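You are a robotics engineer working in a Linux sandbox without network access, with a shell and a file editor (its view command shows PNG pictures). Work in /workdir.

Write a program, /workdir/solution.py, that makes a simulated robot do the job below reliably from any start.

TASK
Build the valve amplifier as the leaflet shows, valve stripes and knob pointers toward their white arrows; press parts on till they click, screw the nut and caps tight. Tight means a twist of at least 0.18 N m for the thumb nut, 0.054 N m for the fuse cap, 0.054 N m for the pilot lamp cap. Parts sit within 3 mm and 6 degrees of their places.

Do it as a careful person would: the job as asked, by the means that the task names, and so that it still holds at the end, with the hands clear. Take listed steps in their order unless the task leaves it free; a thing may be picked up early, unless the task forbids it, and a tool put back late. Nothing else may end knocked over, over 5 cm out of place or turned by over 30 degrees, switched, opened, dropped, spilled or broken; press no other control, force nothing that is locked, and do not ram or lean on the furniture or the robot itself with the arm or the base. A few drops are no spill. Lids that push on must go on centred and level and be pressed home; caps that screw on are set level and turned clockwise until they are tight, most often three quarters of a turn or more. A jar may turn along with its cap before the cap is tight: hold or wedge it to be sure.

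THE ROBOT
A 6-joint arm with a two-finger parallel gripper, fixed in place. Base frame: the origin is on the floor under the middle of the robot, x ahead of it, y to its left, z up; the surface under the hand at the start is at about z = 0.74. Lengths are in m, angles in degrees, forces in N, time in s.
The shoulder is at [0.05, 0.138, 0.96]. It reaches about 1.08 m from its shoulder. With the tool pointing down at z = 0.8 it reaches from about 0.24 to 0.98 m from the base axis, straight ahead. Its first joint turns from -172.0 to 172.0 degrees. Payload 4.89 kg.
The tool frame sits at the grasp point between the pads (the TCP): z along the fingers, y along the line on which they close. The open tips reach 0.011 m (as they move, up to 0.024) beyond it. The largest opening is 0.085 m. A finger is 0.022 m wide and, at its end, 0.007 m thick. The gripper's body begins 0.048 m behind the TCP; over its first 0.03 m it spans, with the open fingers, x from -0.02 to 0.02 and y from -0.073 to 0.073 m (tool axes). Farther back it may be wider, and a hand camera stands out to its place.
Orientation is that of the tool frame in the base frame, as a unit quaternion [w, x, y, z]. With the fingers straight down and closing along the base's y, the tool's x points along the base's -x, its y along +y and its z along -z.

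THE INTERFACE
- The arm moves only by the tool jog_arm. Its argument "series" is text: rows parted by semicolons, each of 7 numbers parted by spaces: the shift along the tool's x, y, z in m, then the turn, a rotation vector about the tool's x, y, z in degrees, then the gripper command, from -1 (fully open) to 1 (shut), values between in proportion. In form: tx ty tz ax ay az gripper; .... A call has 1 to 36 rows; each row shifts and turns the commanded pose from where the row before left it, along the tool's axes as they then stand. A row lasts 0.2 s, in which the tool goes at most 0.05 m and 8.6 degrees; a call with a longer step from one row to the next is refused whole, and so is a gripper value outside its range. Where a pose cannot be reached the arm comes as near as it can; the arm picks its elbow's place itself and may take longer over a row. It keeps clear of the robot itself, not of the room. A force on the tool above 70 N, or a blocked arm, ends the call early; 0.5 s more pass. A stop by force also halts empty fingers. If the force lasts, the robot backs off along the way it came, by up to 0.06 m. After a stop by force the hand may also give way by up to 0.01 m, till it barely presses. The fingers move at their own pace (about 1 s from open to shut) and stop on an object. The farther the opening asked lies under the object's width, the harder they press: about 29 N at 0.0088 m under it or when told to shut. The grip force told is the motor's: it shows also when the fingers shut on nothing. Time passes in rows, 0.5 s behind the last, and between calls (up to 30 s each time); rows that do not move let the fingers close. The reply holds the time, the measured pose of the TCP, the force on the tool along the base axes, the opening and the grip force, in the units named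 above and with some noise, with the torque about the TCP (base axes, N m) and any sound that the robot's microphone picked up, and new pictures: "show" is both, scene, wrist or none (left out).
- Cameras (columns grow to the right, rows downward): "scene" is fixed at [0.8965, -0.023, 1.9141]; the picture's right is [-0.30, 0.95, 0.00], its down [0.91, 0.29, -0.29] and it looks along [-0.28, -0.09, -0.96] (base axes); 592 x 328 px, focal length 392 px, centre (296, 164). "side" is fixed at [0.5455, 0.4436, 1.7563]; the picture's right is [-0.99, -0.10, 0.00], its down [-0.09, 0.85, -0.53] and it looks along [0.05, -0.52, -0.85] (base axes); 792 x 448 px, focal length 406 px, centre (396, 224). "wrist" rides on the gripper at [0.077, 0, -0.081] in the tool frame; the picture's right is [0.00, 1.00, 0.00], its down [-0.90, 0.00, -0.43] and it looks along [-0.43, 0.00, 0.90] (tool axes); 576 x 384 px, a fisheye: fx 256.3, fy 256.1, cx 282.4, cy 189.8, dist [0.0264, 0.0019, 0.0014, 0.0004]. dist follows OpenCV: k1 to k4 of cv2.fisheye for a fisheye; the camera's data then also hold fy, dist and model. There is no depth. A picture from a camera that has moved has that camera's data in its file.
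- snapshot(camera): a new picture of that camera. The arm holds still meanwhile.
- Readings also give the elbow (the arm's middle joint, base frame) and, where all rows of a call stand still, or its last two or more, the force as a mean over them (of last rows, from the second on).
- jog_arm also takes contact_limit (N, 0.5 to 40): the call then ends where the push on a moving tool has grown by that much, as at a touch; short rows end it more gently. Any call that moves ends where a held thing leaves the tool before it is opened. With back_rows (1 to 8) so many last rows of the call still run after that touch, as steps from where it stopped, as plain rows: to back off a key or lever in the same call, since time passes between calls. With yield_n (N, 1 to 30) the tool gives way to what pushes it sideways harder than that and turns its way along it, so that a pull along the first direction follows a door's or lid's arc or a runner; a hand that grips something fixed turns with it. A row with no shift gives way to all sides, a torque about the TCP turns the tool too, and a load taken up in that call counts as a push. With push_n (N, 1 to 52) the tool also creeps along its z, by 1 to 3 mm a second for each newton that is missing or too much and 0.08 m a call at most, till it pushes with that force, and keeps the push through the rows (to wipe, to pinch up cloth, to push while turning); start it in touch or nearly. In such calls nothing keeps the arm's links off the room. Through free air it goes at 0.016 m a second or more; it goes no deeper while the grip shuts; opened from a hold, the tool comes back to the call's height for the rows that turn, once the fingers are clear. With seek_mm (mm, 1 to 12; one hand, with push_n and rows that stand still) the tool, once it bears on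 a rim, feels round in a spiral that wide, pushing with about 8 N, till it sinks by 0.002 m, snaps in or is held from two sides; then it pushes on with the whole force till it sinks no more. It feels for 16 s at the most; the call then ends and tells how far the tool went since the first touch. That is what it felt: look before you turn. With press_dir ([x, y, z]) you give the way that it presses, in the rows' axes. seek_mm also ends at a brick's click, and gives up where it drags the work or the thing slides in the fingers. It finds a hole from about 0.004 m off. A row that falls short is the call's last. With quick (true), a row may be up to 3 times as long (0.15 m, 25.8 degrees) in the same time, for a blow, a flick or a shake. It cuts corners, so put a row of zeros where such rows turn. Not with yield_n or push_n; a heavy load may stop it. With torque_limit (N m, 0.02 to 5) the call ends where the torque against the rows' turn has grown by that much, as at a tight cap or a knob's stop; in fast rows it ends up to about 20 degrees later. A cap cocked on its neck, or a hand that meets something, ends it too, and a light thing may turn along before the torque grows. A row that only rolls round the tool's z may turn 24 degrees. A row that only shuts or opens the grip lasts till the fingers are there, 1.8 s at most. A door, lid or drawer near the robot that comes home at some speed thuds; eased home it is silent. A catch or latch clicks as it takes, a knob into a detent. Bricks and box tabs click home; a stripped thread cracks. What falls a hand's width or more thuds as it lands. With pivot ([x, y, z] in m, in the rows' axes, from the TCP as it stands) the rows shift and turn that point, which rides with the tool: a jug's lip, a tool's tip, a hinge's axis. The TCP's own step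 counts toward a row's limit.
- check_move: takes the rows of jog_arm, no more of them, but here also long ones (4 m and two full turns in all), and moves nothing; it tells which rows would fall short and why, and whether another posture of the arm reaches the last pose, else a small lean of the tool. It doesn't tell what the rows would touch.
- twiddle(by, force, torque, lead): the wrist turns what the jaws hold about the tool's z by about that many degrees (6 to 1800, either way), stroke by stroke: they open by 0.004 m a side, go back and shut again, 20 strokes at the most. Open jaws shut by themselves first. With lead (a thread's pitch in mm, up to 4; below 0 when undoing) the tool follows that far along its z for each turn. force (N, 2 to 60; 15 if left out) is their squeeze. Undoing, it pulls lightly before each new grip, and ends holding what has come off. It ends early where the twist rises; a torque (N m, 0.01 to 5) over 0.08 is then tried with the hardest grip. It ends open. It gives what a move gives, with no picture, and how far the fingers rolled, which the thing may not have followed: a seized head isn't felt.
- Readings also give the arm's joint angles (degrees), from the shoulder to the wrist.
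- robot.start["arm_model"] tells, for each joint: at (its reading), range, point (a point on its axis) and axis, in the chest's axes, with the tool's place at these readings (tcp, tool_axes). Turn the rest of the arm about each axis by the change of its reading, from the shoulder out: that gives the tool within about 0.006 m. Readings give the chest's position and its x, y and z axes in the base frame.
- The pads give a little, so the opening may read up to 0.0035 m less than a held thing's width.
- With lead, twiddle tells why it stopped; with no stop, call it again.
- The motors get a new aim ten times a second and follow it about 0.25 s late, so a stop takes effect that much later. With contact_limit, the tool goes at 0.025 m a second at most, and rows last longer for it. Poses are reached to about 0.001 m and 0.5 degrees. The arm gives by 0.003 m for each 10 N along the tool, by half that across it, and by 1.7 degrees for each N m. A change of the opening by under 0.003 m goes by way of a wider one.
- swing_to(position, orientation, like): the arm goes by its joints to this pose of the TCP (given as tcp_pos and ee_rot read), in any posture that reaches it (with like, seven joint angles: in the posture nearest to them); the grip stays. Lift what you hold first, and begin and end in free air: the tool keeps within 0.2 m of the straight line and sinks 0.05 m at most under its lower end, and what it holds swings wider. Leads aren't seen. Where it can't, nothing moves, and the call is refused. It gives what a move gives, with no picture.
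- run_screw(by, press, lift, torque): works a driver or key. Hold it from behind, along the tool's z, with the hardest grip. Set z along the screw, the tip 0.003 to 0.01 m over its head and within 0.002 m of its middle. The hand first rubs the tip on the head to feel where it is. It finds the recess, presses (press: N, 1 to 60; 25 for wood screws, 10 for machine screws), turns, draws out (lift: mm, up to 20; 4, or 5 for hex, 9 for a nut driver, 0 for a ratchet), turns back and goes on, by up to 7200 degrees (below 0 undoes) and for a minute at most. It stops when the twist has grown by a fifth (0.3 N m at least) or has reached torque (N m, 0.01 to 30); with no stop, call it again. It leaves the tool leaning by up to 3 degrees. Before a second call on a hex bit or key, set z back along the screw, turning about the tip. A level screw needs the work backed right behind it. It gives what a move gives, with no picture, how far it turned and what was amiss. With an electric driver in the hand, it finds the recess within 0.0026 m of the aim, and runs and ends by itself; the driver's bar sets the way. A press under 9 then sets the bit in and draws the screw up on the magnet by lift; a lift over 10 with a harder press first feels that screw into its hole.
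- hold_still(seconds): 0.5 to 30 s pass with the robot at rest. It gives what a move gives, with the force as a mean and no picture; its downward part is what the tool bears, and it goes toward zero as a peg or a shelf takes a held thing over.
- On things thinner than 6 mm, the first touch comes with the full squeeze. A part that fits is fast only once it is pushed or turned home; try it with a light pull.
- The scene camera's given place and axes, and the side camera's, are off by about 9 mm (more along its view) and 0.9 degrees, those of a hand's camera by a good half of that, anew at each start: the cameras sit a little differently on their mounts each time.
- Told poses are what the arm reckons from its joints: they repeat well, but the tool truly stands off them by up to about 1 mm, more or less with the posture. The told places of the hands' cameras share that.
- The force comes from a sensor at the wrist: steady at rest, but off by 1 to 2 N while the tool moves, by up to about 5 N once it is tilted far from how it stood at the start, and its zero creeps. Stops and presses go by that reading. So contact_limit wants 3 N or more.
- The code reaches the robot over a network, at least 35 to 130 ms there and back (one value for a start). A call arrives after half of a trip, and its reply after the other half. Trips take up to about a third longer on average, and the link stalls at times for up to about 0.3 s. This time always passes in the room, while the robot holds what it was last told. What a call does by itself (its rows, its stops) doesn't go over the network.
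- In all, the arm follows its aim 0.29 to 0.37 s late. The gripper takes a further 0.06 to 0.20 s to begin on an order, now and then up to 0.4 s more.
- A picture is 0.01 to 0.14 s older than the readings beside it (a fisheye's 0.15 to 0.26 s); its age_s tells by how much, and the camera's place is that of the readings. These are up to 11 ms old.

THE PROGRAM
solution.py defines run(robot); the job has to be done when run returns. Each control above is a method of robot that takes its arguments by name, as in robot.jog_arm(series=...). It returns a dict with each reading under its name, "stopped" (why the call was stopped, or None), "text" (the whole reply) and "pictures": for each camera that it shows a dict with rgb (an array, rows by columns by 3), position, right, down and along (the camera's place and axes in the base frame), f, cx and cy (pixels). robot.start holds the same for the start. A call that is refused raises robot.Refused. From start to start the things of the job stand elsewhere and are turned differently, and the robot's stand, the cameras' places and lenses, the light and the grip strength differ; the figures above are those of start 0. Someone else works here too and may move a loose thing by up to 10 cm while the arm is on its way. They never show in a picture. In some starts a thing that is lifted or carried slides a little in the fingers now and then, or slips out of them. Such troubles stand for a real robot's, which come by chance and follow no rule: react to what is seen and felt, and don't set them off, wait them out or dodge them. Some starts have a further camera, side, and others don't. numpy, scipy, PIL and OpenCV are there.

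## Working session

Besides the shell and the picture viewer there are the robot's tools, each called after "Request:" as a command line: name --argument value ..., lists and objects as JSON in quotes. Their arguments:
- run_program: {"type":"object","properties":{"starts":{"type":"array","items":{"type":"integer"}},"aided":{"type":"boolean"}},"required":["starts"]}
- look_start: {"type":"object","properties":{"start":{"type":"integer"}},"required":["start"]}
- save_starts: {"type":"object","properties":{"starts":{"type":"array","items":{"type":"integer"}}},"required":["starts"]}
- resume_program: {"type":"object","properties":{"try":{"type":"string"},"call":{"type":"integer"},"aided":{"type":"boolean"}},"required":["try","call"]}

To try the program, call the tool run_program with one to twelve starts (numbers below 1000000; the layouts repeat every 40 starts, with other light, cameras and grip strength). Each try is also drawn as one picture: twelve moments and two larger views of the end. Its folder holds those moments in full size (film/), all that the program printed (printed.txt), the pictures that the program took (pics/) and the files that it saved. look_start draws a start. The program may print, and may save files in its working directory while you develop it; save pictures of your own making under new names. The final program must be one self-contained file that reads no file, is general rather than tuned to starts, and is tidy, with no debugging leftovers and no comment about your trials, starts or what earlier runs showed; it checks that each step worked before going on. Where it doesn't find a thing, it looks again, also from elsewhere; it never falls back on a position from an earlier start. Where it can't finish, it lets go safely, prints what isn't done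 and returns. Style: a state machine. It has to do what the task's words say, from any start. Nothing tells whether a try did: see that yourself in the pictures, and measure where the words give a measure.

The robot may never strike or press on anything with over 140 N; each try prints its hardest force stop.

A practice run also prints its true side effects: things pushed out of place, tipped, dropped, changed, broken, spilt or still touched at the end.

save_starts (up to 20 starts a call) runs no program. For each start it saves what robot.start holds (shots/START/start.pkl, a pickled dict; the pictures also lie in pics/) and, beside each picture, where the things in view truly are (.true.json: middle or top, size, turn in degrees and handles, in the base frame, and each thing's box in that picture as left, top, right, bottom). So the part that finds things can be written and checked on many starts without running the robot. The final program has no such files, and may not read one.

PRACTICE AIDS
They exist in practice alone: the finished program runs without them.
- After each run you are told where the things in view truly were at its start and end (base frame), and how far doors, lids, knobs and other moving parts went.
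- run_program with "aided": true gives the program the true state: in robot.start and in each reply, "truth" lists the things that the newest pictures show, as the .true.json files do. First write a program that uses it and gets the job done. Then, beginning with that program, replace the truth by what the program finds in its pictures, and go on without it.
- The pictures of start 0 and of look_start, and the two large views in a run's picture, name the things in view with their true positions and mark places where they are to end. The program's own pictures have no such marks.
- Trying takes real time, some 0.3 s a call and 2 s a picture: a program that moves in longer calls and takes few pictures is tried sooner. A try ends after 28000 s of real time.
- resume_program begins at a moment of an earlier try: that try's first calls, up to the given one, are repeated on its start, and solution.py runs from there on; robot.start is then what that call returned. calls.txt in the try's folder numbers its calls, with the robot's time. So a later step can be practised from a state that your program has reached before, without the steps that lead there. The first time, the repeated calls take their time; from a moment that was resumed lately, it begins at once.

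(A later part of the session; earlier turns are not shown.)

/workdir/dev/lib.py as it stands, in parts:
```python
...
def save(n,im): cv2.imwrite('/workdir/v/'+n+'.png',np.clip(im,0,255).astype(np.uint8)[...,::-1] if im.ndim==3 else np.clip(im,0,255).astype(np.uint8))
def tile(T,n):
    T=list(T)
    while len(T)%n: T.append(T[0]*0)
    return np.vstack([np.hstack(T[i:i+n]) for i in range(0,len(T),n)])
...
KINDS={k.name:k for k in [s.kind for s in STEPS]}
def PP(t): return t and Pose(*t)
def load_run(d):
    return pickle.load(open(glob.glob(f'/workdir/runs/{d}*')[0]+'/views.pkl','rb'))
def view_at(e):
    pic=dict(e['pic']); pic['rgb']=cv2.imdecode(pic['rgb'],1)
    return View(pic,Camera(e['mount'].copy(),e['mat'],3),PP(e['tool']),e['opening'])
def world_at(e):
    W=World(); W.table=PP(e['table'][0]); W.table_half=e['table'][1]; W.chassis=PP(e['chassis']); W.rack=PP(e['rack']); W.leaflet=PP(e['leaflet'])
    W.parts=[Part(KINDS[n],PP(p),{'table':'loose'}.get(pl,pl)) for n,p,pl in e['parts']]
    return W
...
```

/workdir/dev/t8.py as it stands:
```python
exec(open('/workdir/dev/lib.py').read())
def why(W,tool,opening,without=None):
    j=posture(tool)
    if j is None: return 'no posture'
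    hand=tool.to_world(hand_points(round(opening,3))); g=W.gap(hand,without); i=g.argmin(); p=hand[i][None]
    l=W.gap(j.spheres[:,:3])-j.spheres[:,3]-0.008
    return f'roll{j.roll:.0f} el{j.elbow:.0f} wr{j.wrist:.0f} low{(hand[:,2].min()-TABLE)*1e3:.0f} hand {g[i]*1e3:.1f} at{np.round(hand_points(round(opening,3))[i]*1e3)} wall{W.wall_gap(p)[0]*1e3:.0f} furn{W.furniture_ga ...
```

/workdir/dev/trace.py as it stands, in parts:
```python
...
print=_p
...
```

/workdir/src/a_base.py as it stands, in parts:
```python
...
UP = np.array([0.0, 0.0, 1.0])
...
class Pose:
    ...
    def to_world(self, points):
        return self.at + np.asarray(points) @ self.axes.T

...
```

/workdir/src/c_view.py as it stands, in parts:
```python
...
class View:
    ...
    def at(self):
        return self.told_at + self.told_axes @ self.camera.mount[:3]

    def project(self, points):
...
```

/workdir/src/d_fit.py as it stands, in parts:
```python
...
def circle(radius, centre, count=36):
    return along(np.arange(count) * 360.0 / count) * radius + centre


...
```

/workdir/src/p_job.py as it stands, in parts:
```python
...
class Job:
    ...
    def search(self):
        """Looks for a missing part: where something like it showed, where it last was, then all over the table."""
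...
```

Request:
run_program --starts '[2,3,7,8]' --aided true

```text
start 2: the program ran to its end; ended at 1642 s after 708 calls; force stops 0; side effects: none; picture: runs/022_start2/film.png
truly, at the start (base frame, m): amplifier chassis middle [0.711, -0.056, 0.793], turned -87.0 degrees; ring transformer middle [0.87, -0.381, 0.755], turned 174.0 degrees; clamping washer middle [0.727, 0.28, 0.773], turned -80.0 degrees; fuse middle [0.739, 0.217, 0.768], turned -80.0 degrees; rectifier valve middle [0.715, 0.343, 0.802], turned -60.0 degrees; power valve middle [0.794, 0.292, 0.794], turned -95.0 degrees; power valve middle [0.782, 0.355, 0.794], turned -50.0 degrees; small valve middle [0.817, 0.166, 0.783], turned -105.0 degrees; small valve middle [0.75, 0.154, 0.783], turned -70.0 degrees; valve shield middle [0.852, -0.554, 0.772], turned -157.0 degrees; valve shield middle [0.814, -0.293, 0.772], turned 151.0 degrees; can capacitor middle [0.486, -0.53, 0.765], turned 80.0 degrees; can capacitor middle [0.632, -0.583, 0.765], turned 132.0 degrees; red knob middle [0.739, -0.428, 0.75], turned -141.0 degrees; cream knob middle [0.485, -0.219, 0.75], turned 121.0 degrees; cream knob middle [0.622, -0.344, 0.75], turned -132.0 degrees
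truly, at the end (base frame, m): amplifier chassis middle [0.711, -0.056, 0.793], turned -87.0 degrees; ring transformer middle [0.762, 0.061, 0.812], turned -179.0 degrees; clamping washer middle [0.763, 0.061, 0.828], turned -52.0 degrees; fuse middle [0.69, 0.072, 0.814], turned 160.0 degrees; rectifier valve middle [0.757, 0.272, 0.78], turned -10.0 degrees; power valve middle [0.85, 0.042, 0.755], turned 172.0 degrees; power valve middle [0.779, -0.093, 0.832], turned -88.0 degrees; small valve middle [0.715, -0.18, 0.821], turned -87.0 degrees; small valve middle [0.711, -0.112, 0.821], turned -87.0 degrees; valve shield middle [0.711, -0.112, 0.829], turned -142.0 degrees; valve shield middle [0.597, -0.348, 0.76], turned -41.0 degrees; can capacitor middle [0.703, 0.011, 0.821], turned 155.0 degrees; can capacitor middle [0.708, -0.049, 0.821], turned -97.0 degrees; red knob middle [0.64, -0.005, 0.81], turned -87.0 degrees; cream knob middle [0.643, -0.065, 0.81], turned -87.0 degrees; cream knob middle [0.646, -0.125, 0.81], turned -87.0 degrees
0tran:0z15 ok, 2thum:? ok, 3bulb:? FAIL, 4fuse:0z74 ok, 5lamp:? ok, 6fuse:? ok, 7red :0z10 ok, 8crea:0z10 ok, 9crea:0z71 ok, 10blac:? ok, 12capa:90z15 ok, 13rect:88z40 FAIL, 14powe:91z15 ok, 15nodrop FAIL, 18shie:90z20 ok, 19nodrop FAIL
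left 0 []

start 3: the program ran to its end; ended at 2516 s after 1002 calls; force stops 0; side effects: patch sheet was pushed out of place; picture: runs/022_start3/film.png
truly, at the start (base frame, m): amplifier chassis middle [0.665, -0.164, 0.793], turned -91.0 degrees; ring transformer middle [0.768, -0.476, 0.755], turned 86.0 degrees; clamping washer middle [0.55, 0.175, 0.773], turned -72.0 degrees; fuse middle [0.571, 0.114, 0.768], turned -72.0 degrees; rectifier valve middle [0.53, 0.235, 0.802], turned -52.0 degrees; power valve middle [0.615, 0.196, 0.794], turned -87.0 degrees; power valve middle [0.595, 0.257, 0.794], turned -42.0 degrees; small valve middle [0.655, 0.075, 0.783], turned -97.0 degrees; small valve middle [0.591, 0.053, 0.783], turned -62.0 degrees; valve shield middle [0.485, -0.456, 0.772], turned 33.0 degrees; valve shield middle [0.718, -0.576, 0.772], turned 92.0 degrees; can capacitor middle [0.718, -0.394, 0.765], turned -173.0 degrees; can capacitor middle [0.604, -0.412, 0.765], turned 90.0 degrees; red knob middle [0.583, -0.595, 0.75], turned -28.0 degrees; cream knob middle [0.465, -0.676, 0.75], turned -7.0 degrees; cream knob middle [0.493, -0.369, 0.75], turned -83.0 degrees
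truly, at the end (base frame, m): amplifier chassis middle [0.665, -0.164, 0.793], turned -91.0 degrees; ring transformer middle [0.724, -0.049, 0.812], turned 99.0 degrees; clamping washer middle [0.724, -0.049, 0.828], turned -60.0 degrees; fuse middle [0.612, 0.057, 0.765], turned 7.0 degrees; rectifier valve middle [0.702, -0.138, 0.815], turned -166.0 degrees; power valve middle [0.78, -0.257, 0.756], turned -2.0 degrees; power valve middle [0.73, -0.205, 0.832], turned -92.0 degrees; small valve middle [0.662, -0.22, 0.821], turned -91.0 degrees; small valve middle [0.543, 0.035, 0.762], turned -69.0 degrees; valve shield middle [0.662, -0.22, 0.829], turned 48.0 degrees; valve shield middle [0.662, -0.288, 0.829], turned 120.0 degrees; can capacitor middle [0.479, -0.139, 0.765], turned -163.0 degrees; can capacitor middle [0.662, -0.096, 0.821], turned 91.0 degrees; red knob middle [0.597, -0.108, 0.81], turned -91.0 degrees; cream knob middle [0.596, -0.228, 0.81], turned -91.0 degrees; cream knob middle [0.509, -0.248, 0.752], turned 71.0 degrees
0tran:0z15 ok, 2thum:? ok, 3bulb:? ok, 4fuse:0z38 FAIL, 5lamp:? ok, 6fuse:? FAIL, 7red :0z71 ok, 8crea:95z12 FAIL, 9crea:95z12 ok, 10nodrop FAIL, 12capa:1z103 FAIL, 13rect:85z75 FAIL, 14powe:89z16 ok, 15nodrop FAIL, 16smal:110z22 ok, 17nodrop FAIL, 18shie:? ok, 19shie:0z32 ok
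left 0 []

start 7: the program ran to its end; ended at 1758 s after 747 calls; force stops 0; side effects: none; picture: runs/022_start7/film.png
truly, at the start (base frame, m): amplifier chassis middle [0.547, -0.033, 0.793], turned -179.0 degrees; ring transformer middle [0.645, -0.294, 0.755], turned -73.0 degrees; clamping washer middle [0.463, 0.254, 0.773], turned -66.0 degrees; fuse middle [0.489, 0.195, 0.768], turned -66.0 degrees; rectifier valve middle [0.437, 0.312, 0.802], turned -46.0 degrees; power valve middle [0.525, 0.282, 0.794], turned -81.0 degrees; power valve middle [0.499, 0.34, 0.794], turned -36.0 degrees; small valve middle [0.577, 0.165, 0.783], turned -91.0 degrees; small valve middle [0.515, 0.137, 0.783], turned -56.0 degrees; valve shield middle [0.544, -0.183, 0.772], turned -95.0 degrees; valve shield middle [0.54, -0.439, 0.772], turned -127.0 degrees; can capacitor middle [0.38, -0.422, 0.765], turned -93.0 degrees; can capacitor middle [0.591, -0.515, 0.765], turned -153.0 degrees; red knob middle [0.475, -0.276, 0.75], turned 126.0 degrees; cream knob middle [0.551, -0.377, 0.75], turned 3.0 degrees; cream knob middle [0.628, -0.454, 0.75], turned -157.0 degrees
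truly, at the end (base frame, m): amplifier chassis middle [0.54, -0.097, 0.793], turned -155.0 degrees; ring transformer middle [0.668, -0.101, 0.812], turned 125.0 degrees; clamping washer middle [0.668, -0.101, 0.828], turned -38.0 degrees; rectifier valve middle [0.599, -0.142, 0.841], turned -154.0 degrees; power valve middle [0.531, -0.173, 0.832], turned -155.0 degrees; power valve middle [0.463, -0.205, 0.832], turned -154.0 degrees; small valve middle [0.546, 0.09, 0.755], turned -91.0 degrees; small valve middle [0.488, -0.118, 0.821], turned -155.0 degrees; valve shield middle [0.488, -0.118, 0.829], turned -75.0 degrees; valve shield middle [0.312, -0.27, 0.759], turned 115.0 degrees; can capacitor middle [0.6, -0.065, 0.821], turned -135.0 degrees; can capacitor middle [0.546, -0.091, 0.821], turned -130.0 degrees; red knob middle [0.561, -0.012, 0.81], turned -156.0 degrees; cream knob middle [0.507, -0.037, 0.81], turned -157.0 degrees; cream knob middle [0.452, -0.062, 0.81], turned -155.0 degrees; black knob middle [0.398, -0.087, 0.81], turned -155.0 degrees
0tran:180z15 ok, 2thum:? ok, 3bulb:? FAIL, 4fuse:0z74 ok, 7red :0z71 ok, 8crea:0z10 ok, 9crea:0z71 ok, 10blac:0z10 ok, 11capa:90z15 ok, 13rect:3z114 FAIL, 15powe:0z93 FAIL, 16smal:93z37 ok, 17smal:0z93 FAIL, 18shie:0z32 ok, 19shie:90z79 FAIL
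left 0 []

start 8: the program ran to its end; ended at 980 s after 524 calls; force stops 0; side effects: none; picture: runs/022_start8/film.png
truly, at the start (base frame, m): amplifier chassis middle [0.788, -0.056, 0.793], turned -92.0 degrees; ring transformer middle [0.765, -0.408, 0.755], turned -164.0 degrees; clamping washer middle [0.711, 0.283, 0.773], turned -85.0 degrees; rectifier valve middle [0.706, 0.347, 0.802], turned -65.0 degrees; power valve middle [0.779, 0.289, 0.794], turned -100.0 degrees; power valve middle [0.774, 0.353, 0.794], turned -55.0 degrees; small valve middle [0.79, 0.162, 0.783], turned -110.0 degrees; small valve middle [0.723, 0.156, 0.783], turned -75.0 degrees; valve shield middle [0.789, -0.535, 0.772], turned 132.0 degrees; valve shield middle [0.654, -0.27, 0.772], turned -59.0 degrees; can capacitor middle [0.784, -0.288, 0.765], turned 134.0 degrees; can capacitor middle [0.859, -0.308, 0.765], turned -78.0 degrees; red knob middle [0.465, -0.503, 0.75], turned 10.0 degrees; cream knob middle [0.67, -0.511, 0.75], turned 23.0 degrees; cream knob middle [0.855, -0.576, 0.75], turned -25.0 degrees; black knob middle [0.607, -0.464, 0.75], turned 64.0 degrees
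truly, at the end (base frame, m): amplifier chassis middle [0.788, -0.056, 0.793], turned -92.0 degrees; ring transformer middle [0.849, 0.057, 0.812], turned -172.0 degrees; clamping washer middle [0.85, 0.057, 0.828], turned -54.0 degrees; fuse middle [0.788, 0.093, 0.799], turned -106.0 degrees; rectifier valve middle [0.706, 0.347, 0.802], turned -65.0 degrees; power valve middle [0.779, 0.289, 0.794], turned -100.0 degrees; power valve middle [0.774, 0.353, 0.794], turned -55.0 degrees; small valve middle [0.79, 0.162, 0.783], turned -110.0 degrees; small valve middle [0.723, 0.156, 0.783], turned -75.0 degrees; valve shield middle [0.789, -0.535, 0.772], turned 132.0 degrees; valve shield middle [0.782, -0.18, 0.829], turned -60.0 degrees; can capacitor middle [0.784, -0.288, 0.765], turned 134.0 degrees; can capacitor middle [0.859, -0.308, 0.765], turned -78.0 degrees; red knob middle [0.465, -0.503, 0.75], turned 10.0 degrees; cream knob middle [0.67, -0.511, 0.75], turned 23.0 degrees; cream knob middle [0.855, -0.576, 0.75], turned -25.0 degrees
0tran:0z15 ok, 1wash:180z1 ok, 4fuse:90z59 FAIL, 5nodrop FAIL, 6nodrop FAIL, 7nodrop FAIL, 8nodrop FAIL, 9nodrop FAIL, 10nodrop FAIL, 11nodrop FAIL, 12nodrop FAIL, 13nodrop FAIL, 14nodrop FAIL, 15nodrop FAIL, 16nodrop FAIL, 17nodrop FAIL, 18nodrop FAIL, 19shie:90z20 ok
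left 0 []
```

```bash
cd /workdir && cat > dev/seg.py <<'E'
import sys,re,glob
run=sys.argv[1]; L=open(glob.glob(f'/workdir/runs/{run}')[0]+'/trace.txt').read().splitlines()
for step in sys.argv[2:]:
    on=False; out=[]
    for l in L:
        if l[:1].isdigit():
            on=l.split()[0]==step
            if on:
                m=re.search(r' (\w+) #(\d+) .*?at(\[.*?\]) y(\S+) l(\S+)(.*)',l); s=m[1]
                p=re.search(r'part(\[.*?\]) s(\S+)',l)
                out.append(s[:6]+m[2]+(p[1].replace('0.','.')+p[2][1:] if p and s=='approach' else f'(y{m[4]} l{m[5]})' if s in('pick',) else ''))
        elif on and ('TROUBLE' in l or 'DROPPED' in l or 'GIVEUP' in l):
            m=re.search(r"'centre': (\[.*?\])",l)
            out.append('<'+(' '.join(l.split()[1:3])+(m[1] if m else '') if 'DROPPED' in l else l.strip().replace('TROUBLE ','')[:45])+'>')
    s=' '.join(o for o in out if not o.startswith('recove') and 'test drop' not in o); s=re.sub(r'(search\d+ )(search\d+ )+',lambda m:m[1][:-1]+f'x{m[0].count("search")} ',s)
    print(run,step,':',s[:int(__import__('os').environ.get('N',900))])
E
python3 dev/seg.py 022_start2 3 13 15 19; python3 dev/seg.py 022_start7 3 13 15 17 19; python3 dev/seg.py 022_start8 4 5; grep -n "relocate None" runs/022_start7/trace.txt | head -3
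```

```text
022_start2 3 : approa99[.805 .229 .752].00 pick101(y-35 l0) aim106 <3bulb:? None> search111x9 finish127 <GIVEUP>
022_start2 13 : approa503[.714 .342 .747].00 pick505(y7 l-0) aim509 <13rect:88z40 {'name':[0.757, 0.272, 0.78]> search514x6 approa526[.747 .218 .777].23 <there is no room to grip the rectifier valve> search528x3 finish532 <GIVEUP>
022_start2 15 : search570x3 approa576[.859 .085 .757].31 <there is no room to grip the power valve> search578 approa580[.858 .085 .757].25 <there is no room to grip the power valve> search582 approa584[.860 .084 .757].28 <there is no room to grip the power valve> search586 approa588[.859 .086 .757].38 <there is no room to grip the power valve> search590x3 finish594 <GIVEUP>
022_start2 19 : search679 approa681[.888 .184 .760].34 <there is no room to grip the shield> search683 approa685[.759 .287 .782].24 search688 approa690[.940 .177 .760].24 <there is no room to grip the shield> search692x2 approa696[.896 .148 .760].27 <there is no room to grip the shield> search698 approa700[.895 .127 .760].27 <there is no room to grip the shield> search702x3 finish706 <GIVEUP>
022_start7 3 : approa106[.551 .223 .752].00 pick108(y72 l0) aim114 <3bulb:? None> search119x3 approa125[.572 .251 .744].42 <there is no room to grip the bulb> search127x6 finish137 <GIVEUP>
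022_start7 13 : approa450[.437 .313 .747].00 pick452(y36 l-0) aim458 <13rect:3z114 {'name':[0.583, -0.095, 0.854]> search463x6 approa475[.688 -.234 .755].22 search477x3 finish481 <GIVEUP>
022_start7 15 : approa498[.498 .340 .747].00 approa500[.499 .340 .747].00 pick502(y50 l0) aim506 <15powe:0z93 {'name':[0.434, -0.102, 0.833]> search511x9 finish527 <GIVEUP>
022_start7 17 : approa576[.576 .165 .747].00 pick578(y13 l0) aim583 <17smal:0z93 {'name':[0.434, -0.102, 0.833]> search588 approa590[.510 .100 .758].36 <there is no room to grip the small valve> search592 approa594[.511 .095 .758].27 <there is no room to grip the small valve> search596 approa598[.510 .094 .758].38 <there is no room to grip the small valve> search600 approa602[.509 .094 .758].34 <there is no room to grip the small valve> search604x5 finish612 <GIVEUP>
022_start7 19 : approa643[.538 -.439 .740].79 pick645(y56 l0) aim650 <19shie:90z79 {'name':[0.434, -0.043, 0.819]> search655 approa657[.461 -.062 .816].30 pick659(y-39 l0) set_do663 approa668[.445 -.200 .760].58 search670 approa672[.285 -.290 .760].41 pick674(y25 l45) <the fingers met something on the way down> approa680[.285 -.291 .760].45 pick682(y28 l45) <the fingers met something on the way down> approa688[.286 -.292 .760].46 pick690(y24 l45) <the fingers met something on the way down> approa696[.284 -.290 .760].45 pick698(y26 l45) <the fingers met something on the way down> approa704[.281 -.283 .760].48 pick706(y26 l45) <the fingers met something on the way down> approa712[.282 -.283 .760].49 pick714(y26 l45) <the fingers met something on the way down> approa718[.285 -.291 .760].51 pick720(y24 l45) <the fingers met something on the way down> approa726[.285 -.290 .760].47 pick728(y24 l45) <the finge
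022_start8 4 : approa152[.718 .219 .752].00 pick154(y48 l-0) aim160 <4fuse:90z59 {'name':[0.788, 0.093, 0.799]> search165 approa167[.961 .074 .743].48 <there is no room to grip the fuse> search169 approa171[.803 .088 .799].51 <there is no room to grip the fuse> search173 <there is no free way> search175 <there is no free way> search177 <there is no free way> search179 <there is no free way> search181 <there is no free way> search183 <there is no free way> search185 finish185 <GIVEUP>
022_start8 5 : approa186[.878 -.372 .740].51 <there is no free way> approa188[.878 -.372 .740].51 <there is no free way> approa190[.878 -.372 .740].51 <there is no free way> approa192[.878 -.372 .740].51 <there is no free way> approa194[.878 -.372 .740].51 <there is no free way> approa196[.878 -.372 .740].51 <there is no free way> approa198[.878 -.372 .740].51 <there is no free way> approa200[.878 -.372 .740].51 <there is no free way> approa202[.878 -.372 .740].51 <there is no free way> approa204[.878 -.372 .740].51 <there is no free way> approa206[.878 -.372 .740].51 <there is no free way> finish206 <GIVEUP>
```

```bash
cd /workdir && python3 dev/seg.py 022_start3 4 6 8 10 12 13 15 17
```

```text
022_start3 4 : approa166[.571 .113 .752].00 pick168(y59 l0) aim172 <4fuse:0z38 {'name':[0.612, 0.04, 0.778]> search177 approa179[.875 .051 .743].32 <there is no room to grip the fuse> search181x3 approa187[.794 .324 .743].22 pick189(y-1 l0) <the fingers did not close on the fuse> approa195[.812 .321 .740].27 pick197(y-1 l-0) <the fingers did not close on the fuse> search204x2 approa208[.829 .321 .743].30 pick210(y-3 l-0) <the fingers did not close on the fuse> search216x6 approa228[.689 -.003 .743].32 <there is no room to grip the fuse> search230 approa232[.560 -.046 .743].24 <there is no room to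 grip the fuse> search234x2 finish236 <GIVEUP>
022_start3 6 : approa284[.708 -.638 .740].68 pick286(y-66 l0) aim290 <6fuse:? None> search295x6 approa307[.617 -.543 .740].53 pick309(y-89 l0) set_do313 approa320[.406 -.535 .750].39 approa323[.407 -.524 .740].30 pick325(y70 l0) set_do331 approa338[.415 -.521 .750].34 pick340(y21 l-45) set_do346 approa352[.405 -.525 .740].47 approa354[.395 -.525 .750].43 pick356(y-209 l-45) <the fingers did not close on the fuse cap> approa363[.394 -.523 .750].38 pick365(y-213 l-45) <the fingers did not close on the fuse cap> search372 approa374[.396 -.542 .750].51 approa376[.390 -.527 .750].62 pick378(y-33 l45) <the fingers did not close on the fuse cap> search385 approa387[.395 -.542 .750].51 approa389[.389 -.527 .750].63 pick391(y-34 l45) <the fingers did not close on the fuse cap> search398 approa400[.409 -.539 .750].51 pick402(y-28 l-45) <the fingers did not close on the fuse cap> search409 approa411[.410 -.538 .7
022_start3 8 : approa498[.493 -.370 .740].62 pick500(y36 l0) aim506 <8crea:95z12 {'name':[0.499, -0.222, 0.752]> search511 approa513[.491 -.217 .754].53 pick515(y-30 l0) set_do521 approa528[.472 -.216 .754].66 pick530(y-74 l45) set_do534 <there is no free place for it> set_do534 <there is no free place for it> set_do534 <there is no free place for it> set_do534 <there is no free place for it> set_do534 <there is no free place for it> set_do534 <there is no free place for it> set_do534 <there is no free place for it> set_do534 <there is no free place for it> set_do534 <there is no free place for it> set_do534 <there is no free place for it> finish534 <GIVEUP>
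022_start3 10 : search586x9 finish602 <GIVEUP>
022_start3 12 : approa619[.719 -.395 .740].69 pick621(y25 l0) aim625 <12capa:1z103 {'name':[0.663, -0.157, 0.843]> aim628 insert630 withdr637 aim638 insert640 withdr647 aim648 insert650 withdr657 aim658 insert660 withdr667 aim668 insert670 withdr677 aim678 insert680 withdr687 finish687 <GIVEUP>
022_start3 13 : approa695[.530 .235 .747].00 pick697(y30 l-0) aim701 <13rect:85z75 {'name':[0.701, -0.139, 0.815]> search706x3 approa712[.706 -.087 .811].30 pick714(y-97 l0) <the fingers met something on the way down> approa718[.705 -.088 .811].26 pick720(y-92 l-0) <the fingers met something on the way down> approa725[.706 -.087 .811].26 pick727(y-96 l-0) <the fingers met something on the way down> approa733[.706 -.088 .811].27 pick735(y-97 l0) <the fingers met something on the way down> approa740[.705 -.087 .811].28 pick742(y-96 l0) <the fingers met something on the way down> approa748[.705 -.087 .811].27 pick750(y-96 l0) <the fingers met something on the way down> approa756[.705 -.087 .811].28 pick758(y-96 l0) <the fingers met something on the way down> approa762[.705 -.087 .811].28 pick764(y-96 l0) <the fingers met something on the way down> approa768[.706 -.088 .811].28 pick770(y-96 l0) <the fingers
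022_start3 15 : search828x9 finish844 <GIVEUP>
022_start3 17 : search886 approa888[.572 .058 .758].29 search890x2 approa894[.579 .044 .758].30 search896 approa898[.556 .038 .740].24 approa900[.556 .040 .740].27 approa902[.555 .037 .740].23 search904 approa906[.571 .058 .758].31 search908 approa910[.570 .035 .758].23 search912x3 finish916 <GIVEUP>
```

```bash
cd /workdir && cat > dev/vs.py <<'E'
exec(open('/workdir/dev/lib.py').read())
T=[]
for spec in sys.argv[1:]:
    run,ns=spec.split(':'); R=load_run(run)
    for n in ns.split(','):
        e=min(R,key=lambda e:abs(e['n']-int(n))); v=view_at(e); im=v.rgb.copy()
        for name,p,pl in e['parts']:
            if pl!='hand': cv2.circle(im,tuple(v.project(PP(p).to_world(UP*KINDS[name].height/2)).astype(int)),2,(0,255,0),-1)
        im=im[10:300,90:470].copy(); cv2.putText(im,f"{run[-2:]} {e['n']} {e['state']} {e['part'] and e['part'][0]}",(2,14),0,0.5,(255,255,0),1); T.append(im)
save('a',tile(T,min(len(T),4)))
E
python3 dev/vs.py 022_start3:297,309,322,325,340,354,356,378 022_start7:465,513,645,682 022_start2:113,578 022_start8:169,173
cat > dev/t13.py <<'E'
exec(open('/workdir/dev/t8.py').read())
R=load_run('022_start8'); e=R[[x['n'] for x in R].index(171)]; W=world_at(e); now=PP(e['tool']); print(now,why(W,now,0.085))
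E
python3 dev/t13.py; grep -A1 -m3 "search #17[135]" runs/022_start8/trace.txt | cut -c1-150; grep -B3 -A3 -m1 "pick #682" runs/022_start7/trace.txt | cut -c1-200; grep -n "find_again\|relocate None" runs/022_start7/trace.txt | head
```

```text
Pose(at=array([0.9323, 0.0454, 0.9907]), yaw=44.1555546520507, lean=-0.12619173821754345) roll-50 el15 wr90 low239 hand 103.4 at[ 14. -74.  27.] wall189 furn103 links 170 #30
4 fuse search #173 t390 r255 at[0.932 0.045 0.991] y44 l0 w85.1
   TROUBLE there is no free way
--
4 fuse search #175 t393 r256 at[0.932 0.045 0.991] y44 l0 w85.1
   TROUBLE there is no free way
   TROUBLE the fingers met something on the way down
19 shield recover #678 t1620 r1140 at[0.333 -0.267 0.784] y28 l44 w56.0
19 shield approach #680 t1624 r1144 at[0.334 -0.266 0.900] y28 l45 w64.0 part[0.285 -0.291 0.760] s0.45
19 shield pick #682 t1627 r1148 at[0.333 -0.267 0.842] y28 l45 w56.0 part[0.286 -0.292 0.760] s0.46
      settle n3 e[0.7 -0.2 0.0] -0.1 -0.1
      #686 jog F[-4.4 -0.5 3.9] w56.0 h0.0 row 13: touch 
      down 71.6 went[-0.1 0.0 -52.7]
```

View /workdir/v/a.png

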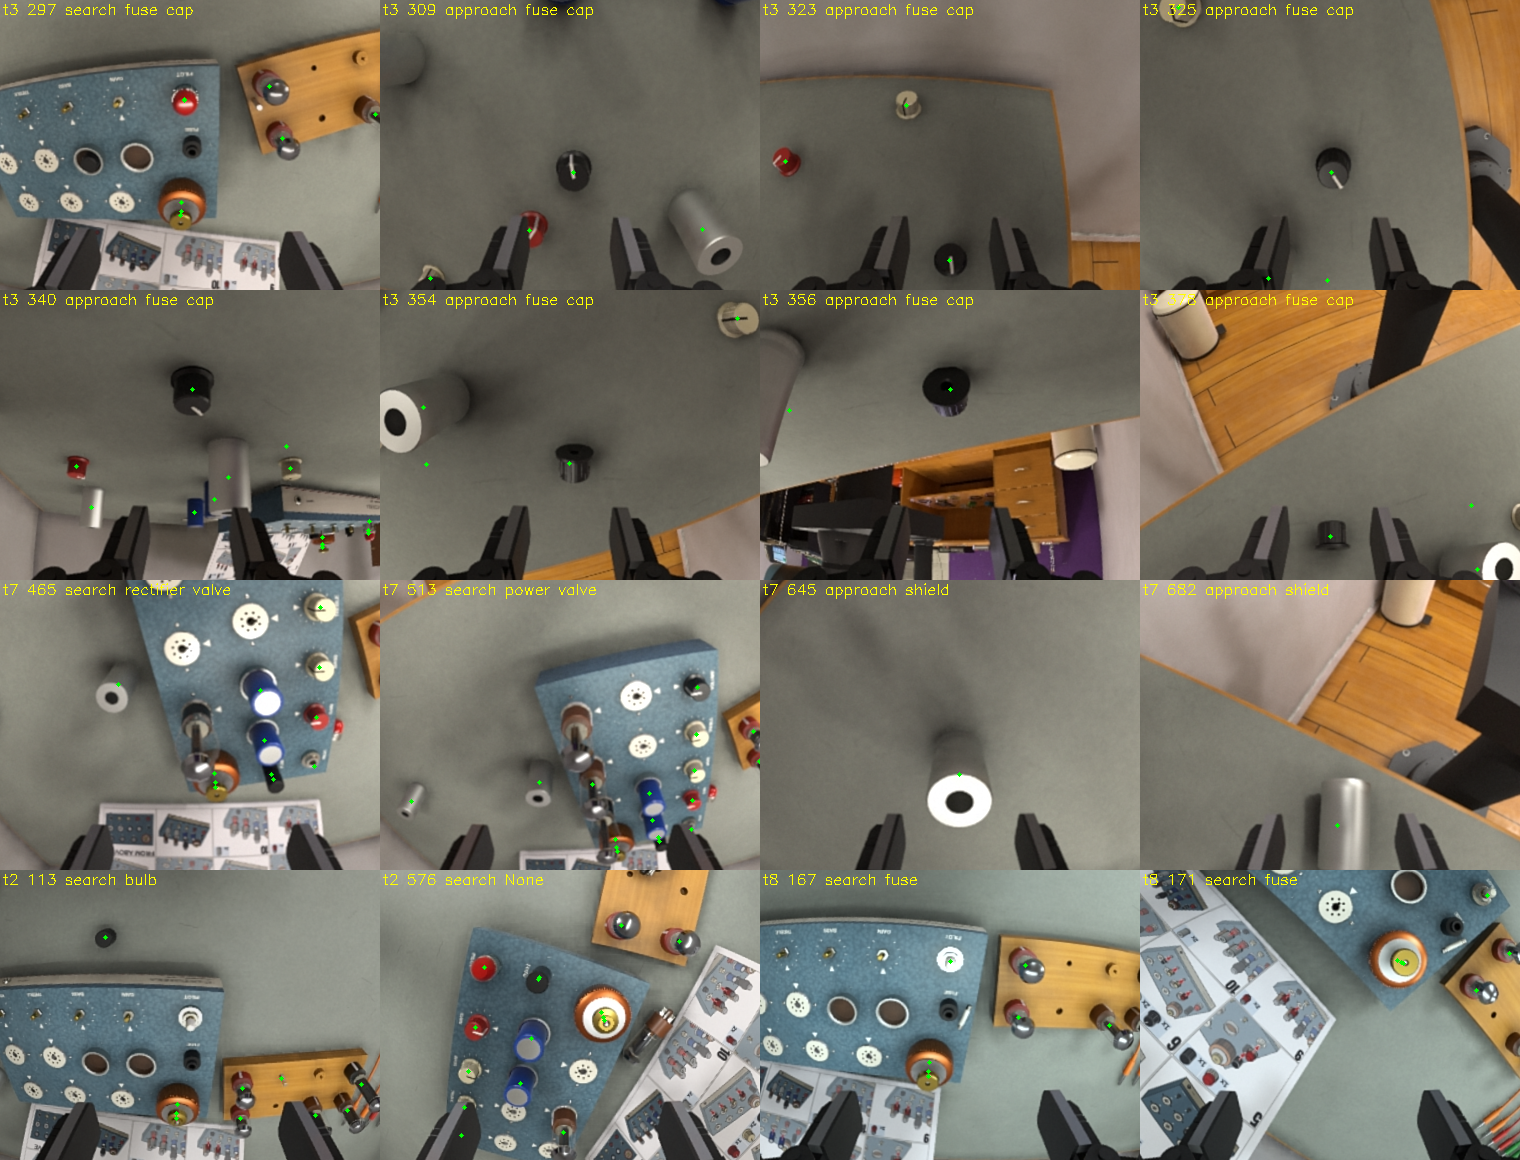

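```bash
cd /workdir; ls; wc -l src/*.py; cat build.sh; ls runs | tail -20
```

```text
__pycache__
base.py
build.sh
cal0.py
cal1.py
chassis_views.pkl
d0.npy
dev
geo.py
geo2.py
geo3.py
pics
runs
shots
solution.py
src
start0
t1.py
util.py
v
  105 src/a_base.py
  130 src/b_things.py
  125 src/c_view.py
  151 src/d_fit.py
  192 src/e_find.py
  100 src/k_kin.py
  237 src/l_world.py
   77 src/m_arm.py
  166 src/n_plan.py
  492 src/p_job.py
 1775 total
#!/bin/sh
cd /workdir; if [ "$1" = final ]; then cat src/*.py > solution.py; else cat src/*.py dev/trace.py > solution.py; fi; python3 -m py_compile solution.py
018_start4
018_start5
018_start6
018_start7
018_start8
018_start9
019_start7
020_start7
021_start10
021_start11
021_start12
021_start13
021_start2
021_start3
021_start7
021_start8
022_start2
022_start3
022_start7
022_start8
```

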